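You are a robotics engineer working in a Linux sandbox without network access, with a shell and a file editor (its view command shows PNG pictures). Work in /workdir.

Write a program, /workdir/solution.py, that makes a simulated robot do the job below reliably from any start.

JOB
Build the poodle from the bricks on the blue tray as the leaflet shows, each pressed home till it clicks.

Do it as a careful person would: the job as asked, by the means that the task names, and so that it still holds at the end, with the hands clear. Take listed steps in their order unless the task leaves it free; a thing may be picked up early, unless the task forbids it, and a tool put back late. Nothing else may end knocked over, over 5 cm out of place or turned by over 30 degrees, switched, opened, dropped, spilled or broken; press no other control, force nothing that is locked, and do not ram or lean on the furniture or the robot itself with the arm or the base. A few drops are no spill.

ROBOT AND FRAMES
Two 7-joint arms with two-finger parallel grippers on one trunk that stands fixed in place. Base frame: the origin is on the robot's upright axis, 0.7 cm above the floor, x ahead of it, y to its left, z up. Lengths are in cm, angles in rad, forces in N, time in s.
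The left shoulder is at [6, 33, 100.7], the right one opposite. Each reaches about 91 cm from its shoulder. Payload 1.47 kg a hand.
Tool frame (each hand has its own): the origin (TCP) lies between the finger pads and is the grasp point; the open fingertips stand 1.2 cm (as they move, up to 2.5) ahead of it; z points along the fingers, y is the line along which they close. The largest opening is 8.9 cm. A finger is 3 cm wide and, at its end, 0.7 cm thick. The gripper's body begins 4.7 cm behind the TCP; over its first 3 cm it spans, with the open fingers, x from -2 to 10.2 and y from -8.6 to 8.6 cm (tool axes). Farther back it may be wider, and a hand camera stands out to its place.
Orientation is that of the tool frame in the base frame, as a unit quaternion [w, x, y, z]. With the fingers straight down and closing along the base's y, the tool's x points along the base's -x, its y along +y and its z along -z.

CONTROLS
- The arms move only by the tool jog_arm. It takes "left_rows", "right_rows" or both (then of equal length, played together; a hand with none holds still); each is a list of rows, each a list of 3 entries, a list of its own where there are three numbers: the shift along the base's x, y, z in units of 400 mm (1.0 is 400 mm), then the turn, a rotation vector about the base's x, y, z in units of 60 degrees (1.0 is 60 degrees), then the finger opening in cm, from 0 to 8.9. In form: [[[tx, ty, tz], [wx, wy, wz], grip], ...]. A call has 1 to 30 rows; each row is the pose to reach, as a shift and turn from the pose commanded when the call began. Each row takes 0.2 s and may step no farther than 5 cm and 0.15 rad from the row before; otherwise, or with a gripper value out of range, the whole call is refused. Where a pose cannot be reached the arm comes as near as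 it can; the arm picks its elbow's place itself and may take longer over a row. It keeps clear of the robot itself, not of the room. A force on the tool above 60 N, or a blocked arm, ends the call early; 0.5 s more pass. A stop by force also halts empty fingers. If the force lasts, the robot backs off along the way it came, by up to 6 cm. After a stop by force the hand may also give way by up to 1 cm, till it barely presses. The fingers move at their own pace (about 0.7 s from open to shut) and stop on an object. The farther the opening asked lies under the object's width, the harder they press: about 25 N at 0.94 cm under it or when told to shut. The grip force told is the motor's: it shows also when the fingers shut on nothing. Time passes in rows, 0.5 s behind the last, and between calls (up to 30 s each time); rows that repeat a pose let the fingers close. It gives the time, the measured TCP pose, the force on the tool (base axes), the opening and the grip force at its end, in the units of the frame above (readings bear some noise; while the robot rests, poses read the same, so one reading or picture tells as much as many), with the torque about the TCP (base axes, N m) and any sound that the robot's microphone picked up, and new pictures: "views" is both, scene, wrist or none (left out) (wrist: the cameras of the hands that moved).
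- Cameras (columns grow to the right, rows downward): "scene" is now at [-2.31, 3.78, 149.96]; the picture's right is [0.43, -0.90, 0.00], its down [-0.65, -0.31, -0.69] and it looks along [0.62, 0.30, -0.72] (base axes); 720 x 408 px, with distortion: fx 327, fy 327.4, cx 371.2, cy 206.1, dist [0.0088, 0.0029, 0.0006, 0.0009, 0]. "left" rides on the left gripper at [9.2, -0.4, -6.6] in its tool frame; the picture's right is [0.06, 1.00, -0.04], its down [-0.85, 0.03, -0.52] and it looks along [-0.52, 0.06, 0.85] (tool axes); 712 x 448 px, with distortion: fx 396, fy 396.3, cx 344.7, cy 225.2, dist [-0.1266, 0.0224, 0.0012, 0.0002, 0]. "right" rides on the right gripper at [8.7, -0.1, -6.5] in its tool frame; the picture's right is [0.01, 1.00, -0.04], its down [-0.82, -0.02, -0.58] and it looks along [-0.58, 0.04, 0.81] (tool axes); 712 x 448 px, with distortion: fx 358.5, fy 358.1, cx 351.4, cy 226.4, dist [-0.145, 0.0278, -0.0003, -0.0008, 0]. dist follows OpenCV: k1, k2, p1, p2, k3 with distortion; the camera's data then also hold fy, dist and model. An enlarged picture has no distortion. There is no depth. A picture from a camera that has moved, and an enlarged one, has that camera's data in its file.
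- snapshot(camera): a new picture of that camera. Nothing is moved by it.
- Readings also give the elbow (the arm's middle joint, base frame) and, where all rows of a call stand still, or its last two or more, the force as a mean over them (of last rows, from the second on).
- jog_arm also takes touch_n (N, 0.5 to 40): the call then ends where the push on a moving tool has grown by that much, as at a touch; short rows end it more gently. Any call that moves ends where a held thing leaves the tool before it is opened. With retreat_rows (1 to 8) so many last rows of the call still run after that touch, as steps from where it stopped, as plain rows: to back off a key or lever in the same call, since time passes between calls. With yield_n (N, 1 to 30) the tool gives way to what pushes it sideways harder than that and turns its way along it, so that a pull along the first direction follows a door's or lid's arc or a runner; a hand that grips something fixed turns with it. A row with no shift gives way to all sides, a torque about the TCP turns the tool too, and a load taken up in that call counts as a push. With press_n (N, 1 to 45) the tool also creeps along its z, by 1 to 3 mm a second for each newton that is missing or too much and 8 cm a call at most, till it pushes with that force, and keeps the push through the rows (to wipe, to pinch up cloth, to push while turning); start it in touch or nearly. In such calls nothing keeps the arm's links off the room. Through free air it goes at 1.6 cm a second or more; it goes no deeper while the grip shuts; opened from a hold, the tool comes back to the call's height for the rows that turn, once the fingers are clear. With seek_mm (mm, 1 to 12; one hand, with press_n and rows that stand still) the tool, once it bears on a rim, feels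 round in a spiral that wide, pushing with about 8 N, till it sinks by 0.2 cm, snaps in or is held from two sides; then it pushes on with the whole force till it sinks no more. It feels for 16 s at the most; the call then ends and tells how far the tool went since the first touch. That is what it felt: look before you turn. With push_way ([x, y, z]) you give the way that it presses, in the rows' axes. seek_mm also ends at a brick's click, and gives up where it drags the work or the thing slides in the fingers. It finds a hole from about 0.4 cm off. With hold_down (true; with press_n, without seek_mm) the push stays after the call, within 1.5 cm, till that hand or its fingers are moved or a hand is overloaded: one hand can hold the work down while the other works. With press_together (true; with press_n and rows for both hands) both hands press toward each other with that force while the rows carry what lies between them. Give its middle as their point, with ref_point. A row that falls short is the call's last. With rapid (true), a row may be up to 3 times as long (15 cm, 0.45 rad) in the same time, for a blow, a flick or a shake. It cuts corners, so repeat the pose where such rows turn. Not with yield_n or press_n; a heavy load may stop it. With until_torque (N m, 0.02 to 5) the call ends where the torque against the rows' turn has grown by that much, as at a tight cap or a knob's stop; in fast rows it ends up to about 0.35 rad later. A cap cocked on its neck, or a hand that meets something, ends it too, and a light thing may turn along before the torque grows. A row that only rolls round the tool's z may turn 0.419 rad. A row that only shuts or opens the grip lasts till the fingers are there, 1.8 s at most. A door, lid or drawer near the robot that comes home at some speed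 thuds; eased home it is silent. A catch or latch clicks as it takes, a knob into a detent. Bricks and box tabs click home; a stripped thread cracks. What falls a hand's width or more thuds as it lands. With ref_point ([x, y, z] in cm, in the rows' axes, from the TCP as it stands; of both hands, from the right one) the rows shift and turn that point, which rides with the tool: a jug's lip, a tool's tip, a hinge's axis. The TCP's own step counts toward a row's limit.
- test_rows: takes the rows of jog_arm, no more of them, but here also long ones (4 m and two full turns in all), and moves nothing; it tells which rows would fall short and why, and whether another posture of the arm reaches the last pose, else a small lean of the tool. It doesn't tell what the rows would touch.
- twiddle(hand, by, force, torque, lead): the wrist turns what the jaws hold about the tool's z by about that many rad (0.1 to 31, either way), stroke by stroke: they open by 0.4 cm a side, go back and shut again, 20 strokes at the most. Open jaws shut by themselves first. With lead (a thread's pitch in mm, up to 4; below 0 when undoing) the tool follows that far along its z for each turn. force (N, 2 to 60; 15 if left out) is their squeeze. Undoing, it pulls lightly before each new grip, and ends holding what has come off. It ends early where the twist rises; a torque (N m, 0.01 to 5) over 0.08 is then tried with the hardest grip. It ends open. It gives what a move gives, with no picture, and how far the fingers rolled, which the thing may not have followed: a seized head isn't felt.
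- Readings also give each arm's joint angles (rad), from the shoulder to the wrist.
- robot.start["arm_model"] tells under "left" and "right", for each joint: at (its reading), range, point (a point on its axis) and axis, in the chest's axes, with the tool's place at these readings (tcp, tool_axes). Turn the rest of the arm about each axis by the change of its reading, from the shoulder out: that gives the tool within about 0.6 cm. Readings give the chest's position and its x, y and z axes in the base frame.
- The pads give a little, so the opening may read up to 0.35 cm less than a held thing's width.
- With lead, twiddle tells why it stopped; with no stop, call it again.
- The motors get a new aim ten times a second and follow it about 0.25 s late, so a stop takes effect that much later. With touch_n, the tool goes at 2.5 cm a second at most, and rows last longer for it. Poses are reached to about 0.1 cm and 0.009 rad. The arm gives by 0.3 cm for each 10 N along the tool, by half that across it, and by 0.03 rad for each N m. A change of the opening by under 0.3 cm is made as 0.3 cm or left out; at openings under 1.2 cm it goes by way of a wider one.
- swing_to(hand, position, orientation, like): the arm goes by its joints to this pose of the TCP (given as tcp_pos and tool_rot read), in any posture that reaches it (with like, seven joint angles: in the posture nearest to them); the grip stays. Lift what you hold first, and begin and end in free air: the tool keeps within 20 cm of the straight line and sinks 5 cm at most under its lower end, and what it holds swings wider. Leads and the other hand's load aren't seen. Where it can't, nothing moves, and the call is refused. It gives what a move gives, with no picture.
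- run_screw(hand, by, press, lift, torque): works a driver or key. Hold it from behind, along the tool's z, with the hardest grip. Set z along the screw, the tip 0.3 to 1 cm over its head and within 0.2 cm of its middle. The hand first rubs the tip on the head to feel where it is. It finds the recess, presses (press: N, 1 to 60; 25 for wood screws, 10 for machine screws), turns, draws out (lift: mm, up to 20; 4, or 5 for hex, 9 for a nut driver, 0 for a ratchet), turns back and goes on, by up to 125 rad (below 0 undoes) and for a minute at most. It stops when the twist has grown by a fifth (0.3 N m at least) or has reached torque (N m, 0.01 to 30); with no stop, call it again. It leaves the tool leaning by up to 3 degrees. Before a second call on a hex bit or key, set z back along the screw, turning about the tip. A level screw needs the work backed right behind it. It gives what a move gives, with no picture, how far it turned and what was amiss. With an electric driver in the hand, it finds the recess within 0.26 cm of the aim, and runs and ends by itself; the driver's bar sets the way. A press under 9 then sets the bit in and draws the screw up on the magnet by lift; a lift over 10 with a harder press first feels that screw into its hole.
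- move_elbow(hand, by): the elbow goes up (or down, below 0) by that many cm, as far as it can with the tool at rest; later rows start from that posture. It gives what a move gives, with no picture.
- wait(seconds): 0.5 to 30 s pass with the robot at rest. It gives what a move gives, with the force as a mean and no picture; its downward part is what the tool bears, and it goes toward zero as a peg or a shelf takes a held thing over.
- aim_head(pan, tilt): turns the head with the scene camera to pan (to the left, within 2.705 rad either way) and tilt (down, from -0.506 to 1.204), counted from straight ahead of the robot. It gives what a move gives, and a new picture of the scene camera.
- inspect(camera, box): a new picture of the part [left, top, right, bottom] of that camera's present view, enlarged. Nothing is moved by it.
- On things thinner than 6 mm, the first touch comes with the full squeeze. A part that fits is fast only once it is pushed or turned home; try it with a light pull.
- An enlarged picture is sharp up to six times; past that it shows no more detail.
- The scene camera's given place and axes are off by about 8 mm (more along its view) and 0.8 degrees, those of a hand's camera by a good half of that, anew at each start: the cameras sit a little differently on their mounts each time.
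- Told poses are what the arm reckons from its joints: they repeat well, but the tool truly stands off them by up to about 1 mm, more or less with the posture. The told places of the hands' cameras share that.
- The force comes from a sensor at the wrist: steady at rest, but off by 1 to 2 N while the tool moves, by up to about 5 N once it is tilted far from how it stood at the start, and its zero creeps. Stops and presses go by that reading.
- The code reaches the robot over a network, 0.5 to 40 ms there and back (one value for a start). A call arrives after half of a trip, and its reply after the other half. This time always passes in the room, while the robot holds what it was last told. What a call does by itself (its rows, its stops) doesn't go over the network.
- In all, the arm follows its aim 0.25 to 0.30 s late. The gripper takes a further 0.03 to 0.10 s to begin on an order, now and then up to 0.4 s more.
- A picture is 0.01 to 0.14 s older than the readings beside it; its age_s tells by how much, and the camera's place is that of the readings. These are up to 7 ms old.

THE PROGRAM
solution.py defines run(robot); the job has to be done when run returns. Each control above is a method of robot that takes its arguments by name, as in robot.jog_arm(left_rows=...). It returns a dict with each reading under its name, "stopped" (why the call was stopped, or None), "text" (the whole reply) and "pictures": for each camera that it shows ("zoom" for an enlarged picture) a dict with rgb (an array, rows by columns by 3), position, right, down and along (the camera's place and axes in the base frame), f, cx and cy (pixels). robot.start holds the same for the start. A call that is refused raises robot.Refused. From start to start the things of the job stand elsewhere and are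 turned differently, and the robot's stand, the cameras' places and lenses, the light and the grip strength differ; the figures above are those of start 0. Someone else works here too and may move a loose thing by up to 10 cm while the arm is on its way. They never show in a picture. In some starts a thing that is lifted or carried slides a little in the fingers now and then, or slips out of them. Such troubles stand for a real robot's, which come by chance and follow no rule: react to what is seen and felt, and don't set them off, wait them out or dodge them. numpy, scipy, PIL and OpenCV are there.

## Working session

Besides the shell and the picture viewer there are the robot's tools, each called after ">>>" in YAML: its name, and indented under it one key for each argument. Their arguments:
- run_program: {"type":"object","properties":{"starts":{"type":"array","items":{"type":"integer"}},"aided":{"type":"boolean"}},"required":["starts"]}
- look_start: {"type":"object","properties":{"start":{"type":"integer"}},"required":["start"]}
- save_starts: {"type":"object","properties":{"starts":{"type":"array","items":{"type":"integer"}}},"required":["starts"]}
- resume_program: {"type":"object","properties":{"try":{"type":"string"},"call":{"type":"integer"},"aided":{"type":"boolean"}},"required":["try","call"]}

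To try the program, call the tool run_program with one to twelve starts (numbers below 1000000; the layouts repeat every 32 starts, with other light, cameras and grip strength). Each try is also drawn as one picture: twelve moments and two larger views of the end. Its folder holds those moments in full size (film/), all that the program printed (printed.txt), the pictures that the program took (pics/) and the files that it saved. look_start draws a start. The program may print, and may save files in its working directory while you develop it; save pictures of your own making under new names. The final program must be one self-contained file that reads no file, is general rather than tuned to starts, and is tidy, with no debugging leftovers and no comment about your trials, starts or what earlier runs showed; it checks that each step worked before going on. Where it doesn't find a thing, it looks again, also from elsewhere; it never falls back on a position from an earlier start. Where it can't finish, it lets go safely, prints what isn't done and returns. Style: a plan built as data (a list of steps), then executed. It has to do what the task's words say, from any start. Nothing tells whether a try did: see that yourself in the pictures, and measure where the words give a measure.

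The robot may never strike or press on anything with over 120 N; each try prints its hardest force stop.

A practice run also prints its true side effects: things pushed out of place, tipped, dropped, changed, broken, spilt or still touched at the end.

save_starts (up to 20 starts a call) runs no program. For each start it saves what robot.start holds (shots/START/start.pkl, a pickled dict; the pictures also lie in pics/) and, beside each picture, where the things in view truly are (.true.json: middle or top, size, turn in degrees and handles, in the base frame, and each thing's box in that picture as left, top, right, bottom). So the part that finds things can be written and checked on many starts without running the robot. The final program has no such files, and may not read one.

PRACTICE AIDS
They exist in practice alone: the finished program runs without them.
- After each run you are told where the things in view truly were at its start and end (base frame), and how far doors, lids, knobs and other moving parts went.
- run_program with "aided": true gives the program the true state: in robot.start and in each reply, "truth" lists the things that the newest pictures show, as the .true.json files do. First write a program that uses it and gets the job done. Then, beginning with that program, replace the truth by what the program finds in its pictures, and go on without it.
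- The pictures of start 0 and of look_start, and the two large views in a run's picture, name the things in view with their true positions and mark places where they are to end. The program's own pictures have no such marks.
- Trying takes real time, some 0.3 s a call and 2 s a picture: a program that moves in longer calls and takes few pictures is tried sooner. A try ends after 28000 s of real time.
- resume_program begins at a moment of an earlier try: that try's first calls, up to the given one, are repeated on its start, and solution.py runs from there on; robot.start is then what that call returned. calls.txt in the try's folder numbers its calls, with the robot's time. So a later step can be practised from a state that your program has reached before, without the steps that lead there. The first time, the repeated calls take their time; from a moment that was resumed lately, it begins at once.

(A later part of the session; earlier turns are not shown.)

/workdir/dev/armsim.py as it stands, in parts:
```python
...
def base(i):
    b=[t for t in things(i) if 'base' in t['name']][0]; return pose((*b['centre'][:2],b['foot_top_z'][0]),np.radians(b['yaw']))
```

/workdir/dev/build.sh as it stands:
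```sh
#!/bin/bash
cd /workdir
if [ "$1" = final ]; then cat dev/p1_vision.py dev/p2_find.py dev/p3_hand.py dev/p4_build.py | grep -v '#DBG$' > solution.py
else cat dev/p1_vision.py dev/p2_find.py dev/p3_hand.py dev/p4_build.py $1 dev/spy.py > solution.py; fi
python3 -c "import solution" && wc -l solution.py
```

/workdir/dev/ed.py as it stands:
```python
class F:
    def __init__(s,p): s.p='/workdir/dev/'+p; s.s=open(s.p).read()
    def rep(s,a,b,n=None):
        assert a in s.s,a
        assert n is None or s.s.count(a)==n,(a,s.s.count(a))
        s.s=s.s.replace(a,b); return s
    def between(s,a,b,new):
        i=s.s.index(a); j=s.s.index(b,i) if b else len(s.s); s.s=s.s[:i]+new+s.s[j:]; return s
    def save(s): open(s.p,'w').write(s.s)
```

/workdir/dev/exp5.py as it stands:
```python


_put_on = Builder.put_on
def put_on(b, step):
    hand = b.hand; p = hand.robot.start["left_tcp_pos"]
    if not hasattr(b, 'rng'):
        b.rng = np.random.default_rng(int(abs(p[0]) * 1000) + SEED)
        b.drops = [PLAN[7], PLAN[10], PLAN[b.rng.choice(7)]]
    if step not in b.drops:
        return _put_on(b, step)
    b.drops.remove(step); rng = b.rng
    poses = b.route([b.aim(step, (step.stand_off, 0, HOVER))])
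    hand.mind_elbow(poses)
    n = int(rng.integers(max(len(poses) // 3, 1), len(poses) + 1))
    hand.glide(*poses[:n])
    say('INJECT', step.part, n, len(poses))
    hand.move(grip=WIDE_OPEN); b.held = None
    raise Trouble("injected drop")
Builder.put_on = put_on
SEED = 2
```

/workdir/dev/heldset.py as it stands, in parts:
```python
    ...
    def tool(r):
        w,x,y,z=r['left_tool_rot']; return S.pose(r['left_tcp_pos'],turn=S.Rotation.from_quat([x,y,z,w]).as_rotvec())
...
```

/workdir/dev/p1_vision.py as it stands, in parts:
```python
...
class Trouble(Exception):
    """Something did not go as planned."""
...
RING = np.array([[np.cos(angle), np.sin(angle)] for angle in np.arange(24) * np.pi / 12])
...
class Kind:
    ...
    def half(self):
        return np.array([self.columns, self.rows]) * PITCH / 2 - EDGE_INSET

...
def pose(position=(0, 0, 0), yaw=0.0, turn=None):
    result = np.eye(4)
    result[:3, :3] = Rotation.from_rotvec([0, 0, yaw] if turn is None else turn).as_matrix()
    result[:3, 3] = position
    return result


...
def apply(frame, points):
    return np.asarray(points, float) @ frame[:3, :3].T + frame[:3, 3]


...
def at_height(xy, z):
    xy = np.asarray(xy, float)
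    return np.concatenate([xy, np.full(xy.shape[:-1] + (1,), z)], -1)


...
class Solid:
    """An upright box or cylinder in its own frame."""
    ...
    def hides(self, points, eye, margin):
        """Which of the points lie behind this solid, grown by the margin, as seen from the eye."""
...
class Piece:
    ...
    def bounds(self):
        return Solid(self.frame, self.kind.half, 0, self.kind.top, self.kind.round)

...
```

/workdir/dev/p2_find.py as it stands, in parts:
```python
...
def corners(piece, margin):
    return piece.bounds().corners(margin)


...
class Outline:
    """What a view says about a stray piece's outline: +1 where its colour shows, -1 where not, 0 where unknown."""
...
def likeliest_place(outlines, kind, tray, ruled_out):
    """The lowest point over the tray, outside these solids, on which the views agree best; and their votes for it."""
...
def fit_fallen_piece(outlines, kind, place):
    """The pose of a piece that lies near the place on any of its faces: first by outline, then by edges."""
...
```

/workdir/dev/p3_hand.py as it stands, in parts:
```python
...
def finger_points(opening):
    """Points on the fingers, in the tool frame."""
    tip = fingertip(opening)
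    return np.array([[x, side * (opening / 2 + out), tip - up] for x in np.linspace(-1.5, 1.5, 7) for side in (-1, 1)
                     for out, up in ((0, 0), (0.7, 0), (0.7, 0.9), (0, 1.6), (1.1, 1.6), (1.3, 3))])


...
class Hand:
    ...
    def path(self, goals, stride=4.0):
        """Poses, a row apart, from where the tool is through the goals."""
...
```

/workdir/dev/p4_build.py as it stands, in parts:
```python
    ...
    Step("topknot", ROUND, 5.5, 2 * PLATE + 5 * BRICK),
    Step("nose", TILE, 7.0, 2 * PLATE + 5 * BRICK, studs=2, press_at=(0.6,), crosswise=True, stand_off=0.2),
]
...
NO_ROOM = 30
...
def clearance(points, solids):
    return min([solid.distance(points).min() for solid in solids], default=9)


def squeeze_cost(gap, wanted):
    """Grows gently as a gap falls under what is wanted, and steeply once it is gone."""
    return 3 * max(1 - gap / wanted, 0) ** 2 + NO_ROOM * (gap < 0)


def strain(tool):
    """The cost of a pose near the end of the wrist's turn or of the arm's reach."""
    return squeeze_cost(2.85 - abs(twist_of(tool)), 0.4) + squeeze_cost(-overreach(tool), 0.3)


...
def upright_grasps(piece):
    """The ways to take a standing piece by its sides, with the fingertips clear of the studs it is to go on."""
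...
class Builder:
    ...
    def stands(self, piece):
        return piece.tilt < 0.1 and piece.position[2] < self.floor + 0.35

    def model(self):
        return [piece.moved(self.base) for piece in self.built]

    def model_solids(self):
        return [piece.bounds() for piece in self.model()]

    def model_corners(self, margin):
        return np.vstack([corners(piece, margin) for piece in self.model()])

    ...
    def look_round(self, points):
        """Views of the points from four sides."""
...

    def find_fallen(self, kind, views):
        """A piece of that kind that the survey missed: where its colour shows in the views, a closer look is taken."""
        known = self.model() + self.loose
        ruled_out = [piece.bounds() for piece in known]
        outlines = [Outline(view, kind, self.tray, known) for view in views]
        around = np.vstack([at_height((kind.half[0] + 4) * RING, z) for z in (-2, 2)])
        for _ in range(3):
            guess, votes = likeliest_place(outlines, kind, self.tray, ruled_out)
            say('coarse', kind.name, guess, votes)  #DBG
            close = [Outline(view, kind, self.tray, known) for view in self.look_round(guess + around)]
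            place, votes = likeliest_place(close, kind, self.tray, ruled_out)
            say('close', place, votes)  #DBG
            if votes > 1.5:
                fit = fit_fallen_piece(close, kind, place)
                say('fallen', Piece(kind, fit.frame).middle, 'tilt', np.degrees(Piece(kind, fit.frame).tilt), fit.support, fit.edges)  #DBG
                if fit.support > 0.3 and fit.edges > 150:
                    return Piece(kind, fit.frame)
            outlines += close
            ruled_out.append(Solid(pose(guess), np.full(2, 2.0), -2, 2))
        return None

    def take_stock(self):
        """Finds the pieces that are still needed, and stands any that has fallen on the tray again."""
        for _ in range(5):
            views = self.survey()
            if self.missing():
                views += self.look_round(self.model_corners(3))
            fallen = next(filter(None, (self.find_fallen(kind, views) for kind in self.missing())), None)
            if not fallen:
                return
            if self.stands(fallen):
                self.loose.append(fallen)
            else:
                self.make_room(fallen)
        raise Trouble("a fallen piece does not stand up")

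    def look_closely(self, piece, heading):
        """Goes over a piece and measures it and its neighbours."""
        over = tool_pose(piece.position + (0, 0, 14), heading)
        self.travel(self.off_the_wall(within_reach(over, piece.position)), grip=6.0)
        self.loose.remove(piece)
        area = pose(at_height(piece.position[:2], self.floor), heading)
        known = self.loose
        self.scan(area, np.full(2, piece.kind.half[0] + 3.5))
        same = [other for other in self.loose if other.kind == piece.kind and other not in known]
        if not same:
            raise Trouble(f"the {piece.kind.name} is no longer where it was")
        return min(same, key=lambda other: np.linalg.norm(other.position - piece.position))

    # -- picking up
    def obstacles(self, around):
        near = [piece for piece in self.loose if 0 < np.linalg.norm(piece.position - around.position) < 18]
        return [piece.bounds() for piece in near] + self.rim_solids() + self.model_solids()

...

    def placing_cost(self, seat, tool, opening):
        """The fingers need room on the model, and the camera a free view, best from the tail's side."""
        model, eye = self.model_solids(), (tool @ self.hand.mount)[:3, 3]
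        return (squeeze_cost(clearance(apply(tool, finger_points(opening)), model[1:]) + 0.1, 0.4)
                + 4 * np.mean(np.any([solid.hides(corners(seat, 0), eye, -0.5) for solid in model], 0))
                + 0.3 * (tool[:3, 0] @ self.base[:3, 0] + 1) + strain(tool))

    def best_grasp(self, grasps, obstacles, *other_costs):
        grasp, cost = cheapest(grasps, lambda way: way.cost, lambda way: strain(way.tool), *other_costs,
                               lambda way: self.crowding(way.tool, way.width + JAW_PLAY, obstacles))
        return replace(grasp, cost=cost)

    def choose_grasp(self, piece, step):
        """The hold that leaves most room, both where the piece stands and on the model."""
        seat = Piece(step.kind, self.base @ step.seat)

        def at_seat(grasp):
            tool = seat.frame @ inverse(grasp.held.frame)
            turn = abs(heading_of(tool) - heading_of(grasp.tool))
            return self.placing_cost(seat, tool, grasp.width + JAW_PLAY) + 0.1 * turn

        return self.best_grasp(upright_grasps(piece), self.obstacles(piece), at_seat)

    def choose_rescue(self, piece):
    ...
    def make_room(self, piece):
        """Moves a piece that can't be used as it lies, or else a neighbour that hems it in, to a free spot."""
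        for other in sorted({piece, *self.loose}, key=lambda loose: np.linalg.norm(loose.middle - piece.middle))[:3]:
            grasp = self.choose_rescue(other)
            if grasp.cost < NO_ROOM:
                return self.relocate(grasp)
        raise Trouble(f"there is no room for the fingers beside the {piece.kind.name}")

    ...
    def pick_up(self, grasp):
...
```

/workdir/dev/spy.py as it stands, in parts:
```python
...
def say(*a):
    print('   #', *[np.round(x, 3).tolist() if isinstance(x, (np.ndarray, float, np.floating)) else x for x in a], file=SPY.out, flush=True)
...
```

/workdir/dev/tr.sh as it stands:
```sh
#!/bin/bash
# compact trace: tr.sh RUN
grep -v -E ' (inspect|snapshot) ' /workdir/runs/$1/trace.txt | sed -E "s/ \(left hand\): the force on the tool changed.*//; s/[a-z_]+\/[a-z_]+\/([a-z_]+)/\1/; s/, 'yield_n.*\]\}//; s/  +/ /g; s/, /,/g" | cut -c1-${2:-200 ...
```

```bash
cd /workdir; python3 - <<'E'
import sys; sys.path.insert(0,'dev')
from ed import F
f=F('p4_build.py')
f.between('    def find_fallen(','    def take_stock(','''    def outlines(self, kind, views):
        return [Outline(view, kind, self.tray, self.model() + self.loose) for view in views]

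    def examine(self, kind, spot):
        """Looks at a spot from four sides: the piece of that kind if one lies there anyhow, and the views."""
        views = self.look_round(spot + np.vstack([at_height((kind.half[0] + 4) * RING, z) for z in (-2, 2)]))
        outlines = self.outlines(kind, views)
        place, votes = likeliest_place(outlines, kind, self.tray, self.known_solids())
        say('close', place, votes)  #DBG
        if votes > 1.5:
            fit = fit_fallen_piece(outlines, kind, place)
            say('fallen', Piece(kind, fit.frame).middle, 'tilt', np.degrees(Piece(kind, fit.frame).tilt), fit.support, fit.edges)  #DBG
            if fit.support > 0.3 and fit.edges > 150:
                return Piece(kind, fit.frame), views
        return None, views

    def find_fallen(self, kind, views):
        """A piece of that kind that the survey missed: where its colour shows in the views, a closer look is taken."""
        ruled_out = self.known_solids()
        for _ in range(3):
            spot, _ = likeliest_place(self.outlines(kind, views), kind, self.tray, ruled_out)
            say('coarse', kind.name, spot)  #DBG
            piece, closer = self.examine(kind, spot)
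            if piece:
                return piece
            views = views + closer
            ruled_out.append(Solid(pose(spot), np.full(2, 2.0), -2, 2))
        return None

''')
f.rep('''    def model_corners(''','''    def known_solids(self):
        return self.model_solids() + [piece.bounds() for piece in self.loose]

    def model_corners(''')
f.rep('''        """Goes over a piece and measures it and its neighbours."""''','''        """Goes over a piece and measures it and its neighbours; if it isn't seen from there, looks from all sides."""''')
f.rep('''        if not same:
            raise Trouble(f"the {piece.kind.name} is no longer where it was")
        return min(same, key=lambda other: np.linalg.norm(other.position - piece.position))
''','''        if same:
            return min(same, key=lambda other: np.linalg.norm(other.position - piece.position))
        found, _ = self.examine(piece.kind, piece.middle)
        if not found or np.linalg.norm(found.middle - piece.middle) > 3:
            raise Trouble(f"the {piece.kind.name} is no longer where it was")
        self.loose.append(found)
        return found
''')
f.between('    def placing_cost(','    def best_grasp(','''    def hidden_share(self, piece, tool):
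        """How much of the piece the model hides from the camera."""
        eye = (tool @ self.hand.mount)[:3, 3]
        return np.mean(np.any([solid.hides(corners(piece, 0), eye, -0.5) for solid in self.model_solids()], 0))

    def placing_cost(self, seat, tool, opening):
        """The fingers need room on the model, and the camera a free view, best from the tail's side."""
        return (squeeze_cost(clearance(apply(tool, finger_points(opening)), self.model_solids()[1:]) + 0.1, 0.4)
                + 4 * self.hidden_share(seat, tool) + 0.3 * (tool[:3, 0] @ self.base[:3, 0] + 1) + strain(tool))

''')
f.rep('''        return self.best_grasp(upright_grasps(piece), self.obstacles(piece), at_seat)
''','''        return self.best_grasp(upright_grasps(piece), self.obstacles(piece), at_seat,
                               lambda grasp: 8 * self.hidden_share(piece, grasp.tool))
''')
f.rep('''            if grasp.cost < NO_ROOM:
                return self.pick_up(grasp)''','''            if grasp.cost < NO_ROOM and self.stands(grasp.piece):
                return self.pick_up(grasp)''')
f.save()
E
grep -h '# scan \[(' runs/01[89]_*/trace.txt | head -2; python3 - <<'E'
# how far above the felt floor do scanned pieces come out?
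import glob,re,numpy as np
D=[]
for t in glob.glob('/workdir/runs/01[4689]_*/trace.txt')+glob.glob('/workdir/runs/020_*/trace.txt'):
    for l in open(t):
        if '# tray [' in l: z=eval(re.findall(r'\[[^\]]*\]',l)[0])[2]
        if '# scan' in l: D+=[p[2]-z for _,p in eval(l.split('scan')[1])]
print(len(D),np.percentile(D,[0,.1,1,50,99,99.9,100]))
E
```

```text
   # scan [('white round brick', [37.1, -1.7, 91.3]), ('white round brick', [45.9, -2.4, 91.4])]
   # scan [('pink 2x6 brick', [59.5, 14.6, 91.3]), ('pink 2x2 brick', [53.9, 1.7, 91.3]), ('pink 2x2 brick', [61.4, 6.3, 91.3]), ('teal 2x2 plate', [61.8, -1.0, 91.4])]
2647 [-0.2    -0.2    -0.1724 -0.03    0.07    0.1     0.16  ]
```

```bash
cd /workdir; dev/tr.sh 020_start129 160 | awk '/===== hind paw/,/===== front paw/' | grep -v -E 'scan|look_round|elbow' | grep -v -E '^[0-9]+ [0-9.]+ glide d.*g=8.9' | cut -c1-160 | head -50; echo; dev/tr.sh 020_start133 160 | awk '/INJECT nose/,0' | grep -v -E 'scan \[\]|look_round|elbow' | grep -v -E '^[0-9]+ [0-9.]+ glide d.*g=8.9' | cut -c1-160 | head -64
```

```text
 # ===== hind paw
30 50.9 glide d=[2.41,-8.8,-14.05] g=6.0 p [45.21,13.2,104.43] F [-0.3,0.1,-0.1] w 6.01 
 # grasp [0.0,0.0,-3.26,0.0,0.0,0.0] cost 0.001 twist 1.696 over -23.412
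32 52.6 glide d=[-0.11,-0.01,-8.68] g=4.1 p [45.09,13.23,95.68] F [-0.4,-0.1,0.0] w 4.07 
 # above [-0.03,0.0,-0.0,-0.0,-0.1,0.1] 0.775
34 54.6 close_on {'touch_n': 3} d=[0.01,-0.01,-2.04] g=4.1 p [45.12,13.23,93.7] F [-0.4,0.0,0.1] w 4.07 
 # stopped short by 0.015
35 55.8 close_on d=[0.0,0.0,0.0] g=0.0 p [45.13,13.15,93.71] F [-0.6,0.2,0.4] w 3.16 
36 56.5 glide d=[-0.04,0.04,2.03] g=0.0 p [45.11,13.21,95.75] F [-0.4,0.2,-0.3] w 3.16 
37 58.7 glide d=[-1.53,22.73,2.84] g=0.0 p [43.54,36.01,98.58] F [-0.4,-0.5,-0.2] w 3.16 
 # held [-0.06,0.02,-3.26,-0.4,0.1,0.0] change [-0.01,0.02,0.02,-0.2,-0.1,-0.1] 0.813
 # model [44.62,31.26,90.45,0.0,-0.1,-77.9] change [0.02,0.05,-0.01,0.1,-0.0,0.0] 0.957
40 60.6 glide {'touch_n': 4} d=[0.02,-0.06,-3.53] g=0.0 p [43.54,35.88,96.16] F [-0.4,0.4,0.4] w 0.0 ['stopped in row 6 (left hand): the held thing left the too
 # TROUBLE stopped in row 6 (left hand): the held thing left the tool; the commanded pose is now the measured one
42 62.2 empty_hand d=[0.0,0.0,0.0] g=0.0 p [43.54,35.88,96.16] F [-0.6,0.2,0.2] w 0.0 
43 63.7 let_go d=[0.0,0.0,0.0] g=0.9 p [43.53,35.9,96.23] F [-0.8,0.0,0.7] w 0.8 
44 64.6 let_go d=[-0.03,0.01,5.0] g=0.9 p [43.47,35.88,101.24] F [-0.7,-0.2,-0.2] w 0.8 
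 # model [44.62,31.32,90.46,0.1,-0.0,-77.4] change [-0.06,0.01,0.01,0.0,0.1,0.5] 0.914
 # ===== hind paw
 # coarse white round brick [43.619,35.915,92.662] 2.7929999828338623
 # close [43.619,35.915,92.662] 3.8329999446868896
 # fallen [43.561,35.957,92.588] tilt 0.505 0.57 900
 # grasp [0.01,-0.0,-3.04,-0.1,-0.5,30.6] cost 0.036 twist 2.208 over -28.311
83 122.6 glide d=[3.93,-0.6,-10.75] g=4.1 p [43.57,35.95,96.7] F [-0.4,0.1,0.0] w 4.12 
84 124.7 close_on {'touch_n': 3} d=[-0.0,0.0,-2.26] g=4.1 p [43.6,35.98,94.46] F [-0.4,0.0,-0.2] w 4.12 
 # stopped short by 0.002
85 125.7 close_on d=[0.0,0.0,0.0] g=0.0 p [43.6,35.98,94.47] F [-0.4,0.1,0.0] w 3.16 
86 126.8 glide d=[0.0,0.0,1.3] g=0.0 p [43.65,36.02,95.83] F [-0.3,0.1,-0.8] w 3.16 
 # lifted True [44.68,31.34,91.86,0.2,-0.2,-77.4] 0.879
88 130.5 lifts_model {'touch_n': 3} d=[0.02,0.02,-1.47] g=0.0 p [43.63,36.01,94.44] F [-0.5,0.1,0.2] w 3.16 ["stopped in row 8
89 131.4 let_go d=[0.0,0.0,0.0] g=4.1 p [43.63,36.02,94.44] F [-0.4,0.1,0.0] w 4.05 
90 132.4 let_go d=[-0.01,-0.01,5.0] g=4.1 p [43.61,36.04,99.46] F [-0.3,0.1,-0.4] w 4.05 
 # TROUBLE the white round brick clings to the model
92 133.4 let_go d=[0.0,0.0,0.0] g=5.0 p [43.61,36.03,99.46] F [-0.3,0.1,-0.2] w 4.96 
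93 134.3 let_go d=[-0.02,0.0,5.0] g=5.0 p [43.59,35.99,104.54] F [-0.3,0.4,0.0] w 4.96 
 # model [44.65,31.42,90.47,0.1,0.0,-77.4] change [-0.09,0.05,0.01,-0.0,0.0,-0.0] 0.913
 # ===== hind paw
 # model [44.66,31.36,90.47,0.1,-0.1,-77.5] change [0.06,-0.0,-0.01,0.0,-0.1,-0.0] 0.967
 # seated [0.04,-0.02,0.32,0.4,-0.3,0.0] 0.955 0.342
100 141.7 glide d=[0.0,-0.02,-2.23] g=0.0 p [43.63,35.99,97.9] F [-0.4,0.2,0.1] w 0.0 
101 144.1 tamp {'touch_n': 3} d=[-0.0,0.01,-2.5] g=0.0 p [43.61,36.02,96.15] F [-0.5,0.3,0.3] w 0.0 ["stopped in row 10
102 146.2 push_down {'press_n': 28 d=[-0.28,-0.02,0.0] g=0.0 p [43.62,36.03,95.84] F [-0.4,-1.1,27.0] w 0.0 ['heard: click']
 # tamped [0.011,-0.017,-0.043] {'click': 1}
103 147.8 push_down {'press_n': 2 d=[0.25,0.02,0.0] g=0.0 p [43.35,35.99,95.87] F [0.2,0.6,2.5] w 0.0 
104 148.5 tamp d=[0.0,0.0,1.0] g=0.0 p [43.32,35.96,96.77] F [-0.3,0.3,0.0] w 0.0 
105 149.8 tamp d=[-0.02,-0.02,2.95] g=6.0 p [43.31,35.99,99.7] F [-0.7,0.1,-0.4] w 6.01 
 # model [44.29,31.28,90.48,0.1,-0.1,-77.3] change [0.01,-0.38,0.02,0.0,0.0,0.1] 0.963
 # seated [0.01,0.01,-0.01,0.0,-0.0,0.0] 0.964 0.022
 # ===== front paw

 # INJECT nose 8 14
359 504.4 put_on d=[0.0,0.0,0.0] g=8.9 p [46.83,26.61,107.84] F [0.0,0.1,-0.1] w 8.89 ['heard: thud']
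 # TROUBLE injected drop
361 505.2 let_go d=[0.0,0.0,0.0] g=8.9 p [46.83,26.6,107.84] F [0.0,0.1,-0.1] w 8.89 
362 506.2 let_go d=[-0.01,-0.0,5.0] g=8.9 p [46.84,26.55,112.86] F [0.1,0.1,-0.3] w 8.89 
 # model [48.36,15.36,89.81,-0.0,-0.1,-98.6] change [0.01,0.1,-0.04,0.0,-0.1,0.0] 0.897
 # ===== nose
 # scan [('black 1x2 tile',[46.8,26.5,89.8])]
368 520.1 glide d=[0.91,1.96,-14.02] g=6.0 p [46.76,26.52,103.8] F [0.2,0.1,0.2] w 5.98 
 # TROUBLE the black 1x2 tile is no longer where it was
371 521.3 let_go d=[0.0,0.0,0.0] g=6.9 p [46.75,26.52,103.81] F [0.2,0.1,0.2] w 6.88 
372 522.3 let_go d=[0.0,-0.01,5.0] g=6.9 p [46.8,26.52,108.87] F [0.2,0.1,-0.1] w 6.88 
 # model [48.33,15.36,89.8,0.0,-0.1,-98.6] change [-0.0,-0.03,-0.01,0.0,0.0,0.0] 0.899
 # ===== nose
 # scan [('black 1x2 tile',[46.7,26.5,89.8])]
378 536.0 glide d=[0.91,1.97,-14.01] g=6.0 p [46.76,26.48,103.79] F [0.1,0.1,0.0] w 5.98 
 # scan [('black 1x2 tile',[46.7,26.5,89.8])]
 # grasp [0.16,0.0,-3.04,12.6,12.6,89.4] cost 7.778 twist 0.219 over -20.302
380 539.2 glide d=[1.35,0.98,-8.8] g=4.1 p [48.08,27.48,94.97] F [-0.2,0.2,-0.1] w 4.07 
 # above [-0.0,-0.06,0.01,0.2,0.1,-0.2] 0.723
382 542.1 close_on {'touch_n': 3} d=[-0.55,-0.39,-2.96] g=4.1 p [47.61,27.11,92.55] F [-0.6,0.0,0.5] w 4.07 ["stopped in row 11
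 # stopped short by -0.091
383 542.9 close_on d=[-0.07,-0.01,0.18] g=4.1 p [47.57,27.12,92.67] F [0.0,0.2,-0.2] w 4.07 
384 543.9 close_on d=[0.0,0.0,0.0] g=0.0 p [47.54,27.13,92.76] F [0.0,0.2,-0.3] w 3.17 
385 544.8 glide d=[0.55,0.36,2.25] g=0.0 p [48.14,27.54,94.98] F [0.0,0.1,-0.3] w 3.17 
386 546.0 glide d=[-0.29,-15.3,12.89] g=0.0 p [48.13,27.46,105.67] F [-0.1,-0.3,-0.6] w 0.0 ['stopped in row 4 (left hand): the held thing left the tool; the co
 # TROUBLE stopped in row 4 (left hand): the held thing left the tool; the commanded pose is now the measured one
388 547.7 empty_hand d=[0.0,0.0,0.0] g=0.0 p [48.14,27.5,105.66] F [0.0,0.1,-0.2] w 0.0 
389 548.7 let_go d=[0.0,0.0,0.0] g=0.9 p [48.14,27.5,105.65] F [0.1,0.1,-0.3] w 1.01 
390 549.6 let_go d=[1.11,0.78,4.81] g=0.9 p [49.15,28.28,110.55] F [0.3,0.1,-0.4] w 1.01 
 # model [48.34,15.36,89.81,-0.0,-0.1,-98.6] change [0.01,0.01,0.01,-0.0,-0.0,0.0] 0.896
 # ===== nose
 # scan [('black 1x2 tile',[56.1,24.9,89.8])]
396 561.4 glide d=[10.24,0.35,-13.99] g=6.0 p [56.1,24.87,103.83] F [0.0,0.1,0.0] w 5.98 
 # scan [('black 1x2 tile',[56.1,24.9,89.7])]
 # grasp [-0.05,0.0,-2.79,7.2,7.2,89.8] cost 1.647 twist 1.362 over -18.832
398 564.0 glide d=[-0.17,0.76,-8.75] g=4.1 p [55.9,25.65,95.01] F [0.0,0.0,0.2] w 4.07 
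 # above [-0.01,-0.01,0.05,0.2,-0.0,0.2] 0.954
400 567.0 close_on {'touch_n': 3} d=[0.07,-0.41,-3.19] g=4.1 p [56.02,25.26,92.43] F [0.0,0.0,0.3] w 4.07 ["stopped in row 11
 # stopped short by -0.047
401 567.8 close_on d=[-0.03,-0.01,0.18] g=4.1 p [55.98,25.26,92.62] F [0.0,-0.1,-0.2] w 4.07 
402 568.8 close_on d=[0.0,0.0,0.0] g=0.0 p [55.95,25.25,92.6] F [0.1,-0.1,-0.2] w 3.17 
403 569.6 glide d=[-0.04,0.4,2.48] g=0.0 p [55.98,25.68,95.09] F [0.3,-0.1,-0.1] w 3.17 
404 572.2 glide d=[-8.2,-14.05,12.7] g=0.0 p [47.67,11.64,107.74] F [0.1,-0.2,0.0] w 3.17 
 # held [0.09,-0.0,-2.93,7.3,7.6,89.8] change [-0.0,-0.16,0.01,0.0,-0.2,-0.1] 0.667
 # model [48.28,15.39,89.8,-0.0,-0.0,-98.6] change [-0.03,-0.06,-0.01,-0.0,0.0,-0.0] 0.892
407 576.1 glide {'touch_n': 4} d=[0.01,0.18,-3.51] g=0.0 p [47.73,11.84,105.39] F [-0.2,-0.1,0.5] w 3.17 ["stopped in row 8
 # TROUBLE stopped in row 8
409 577.7 empty_hand d=[0.0,0.0,0.0] g=0.0 p [47.74,11.85,105.39] F [0.1,0.1,0.1] w 3.17 
 # set down [57.708,13.412,92.695] lean [0.132,0.1,0.0] twist -1.115 tilt 0.0 0.02 0.0
410 582.5 glide d=[5.77,0.9,4.23] g=0.0 p [53.53,12.75,109.64] F [0.2,-0.3,0.4] w 3.17 
411 585.6 glide d=[4.19,0.66,-13.93] g=0.0 p [57.7,13.38,95.66] F [-0.1,-0.1,0.0] w 3.17 
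412 588.9 set_down {'touch_n': 3} d=[0.0,0.01,-3.99] g=0.0 p [57.72,13.4,92.58] F [0.0,-0.2,0.5] w 3.17 ["stopped in row 13
413 589.9 let_go d=[0.0,0.0,0.0] g=4.1 p [57.72,13.4,92.57] F [0.1,0.0,0.1] w 4.07 
414 590.9 let_go d=[0.51,-0.65,4.93] g=4.1 p [58.22,12.72,97.57] F [0.1,-0.2,0.0] w 4.07 
 # model [48.34,15.36,89.82,-0.0,-0.0,-98.6] change [0.02,0.07,0.02,-0.0,0.0,0.0] 0.892
 # ===== nose
 # scan [('black 1x2 tile',[57.5,13.7,89.8])]
421 607.0 glide d=[6.41,-5.97,-5.35] g=6.0 p [52.27,18.49,112.47] F [-0.3,-0.3,0.0] w 6.01 
422 611.0 glide d=[5.27,-4.9,-8.66] g=6.0 p [57.5,13.68,103.78] F [0.0,-0.3,-0.1] w 6.01 
 # scan [('black 1x2 tile',[57.4,13.7,89.7])]
 # grasp [0.0,0.0,-2.56,0.0,0.0,90.0] cost 0.288 twist -1.12 over -13.608
424 613.6 glide d=[-0.09,0.01,-8.8] g=4.1 p [57.42,13.74,95.04] F [0.0,0.0,-0.1] w 4.07 
 # above [0.03,-0.05,0.03,0.0,-0.0,0.1] 1.0
```

```bash
cd /workdir; sed -i 's/crosswise=True, stand_off=0.2)/crosswise=True, stand_off=0.3)/' dev/p4_build.py; sed -i 's/b.drops = \[PLAN\[7\], PLAN\[10\], PLAN\[b.rng.choice(7)\]\]/b.drops = [PLAN[i] for i in b.rng.choice(11, 3, replace=False)]/; s/SEED = 2/SEED = 3/' dev/exp5.py; grep -n drops dev/exp5.py; dev/build.sh dev/exp5.py; mkdir -p dev/bak021; cp dev/p*.py dev/bak021
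```

```text
8:        b.drops = [PLAN[i] for i in b.rng.choice(11, 3, replace=False)]
9:    if step not in b.drops:
11:    b.drops.remove(step); rng = b.rng
1701 solution.py
```

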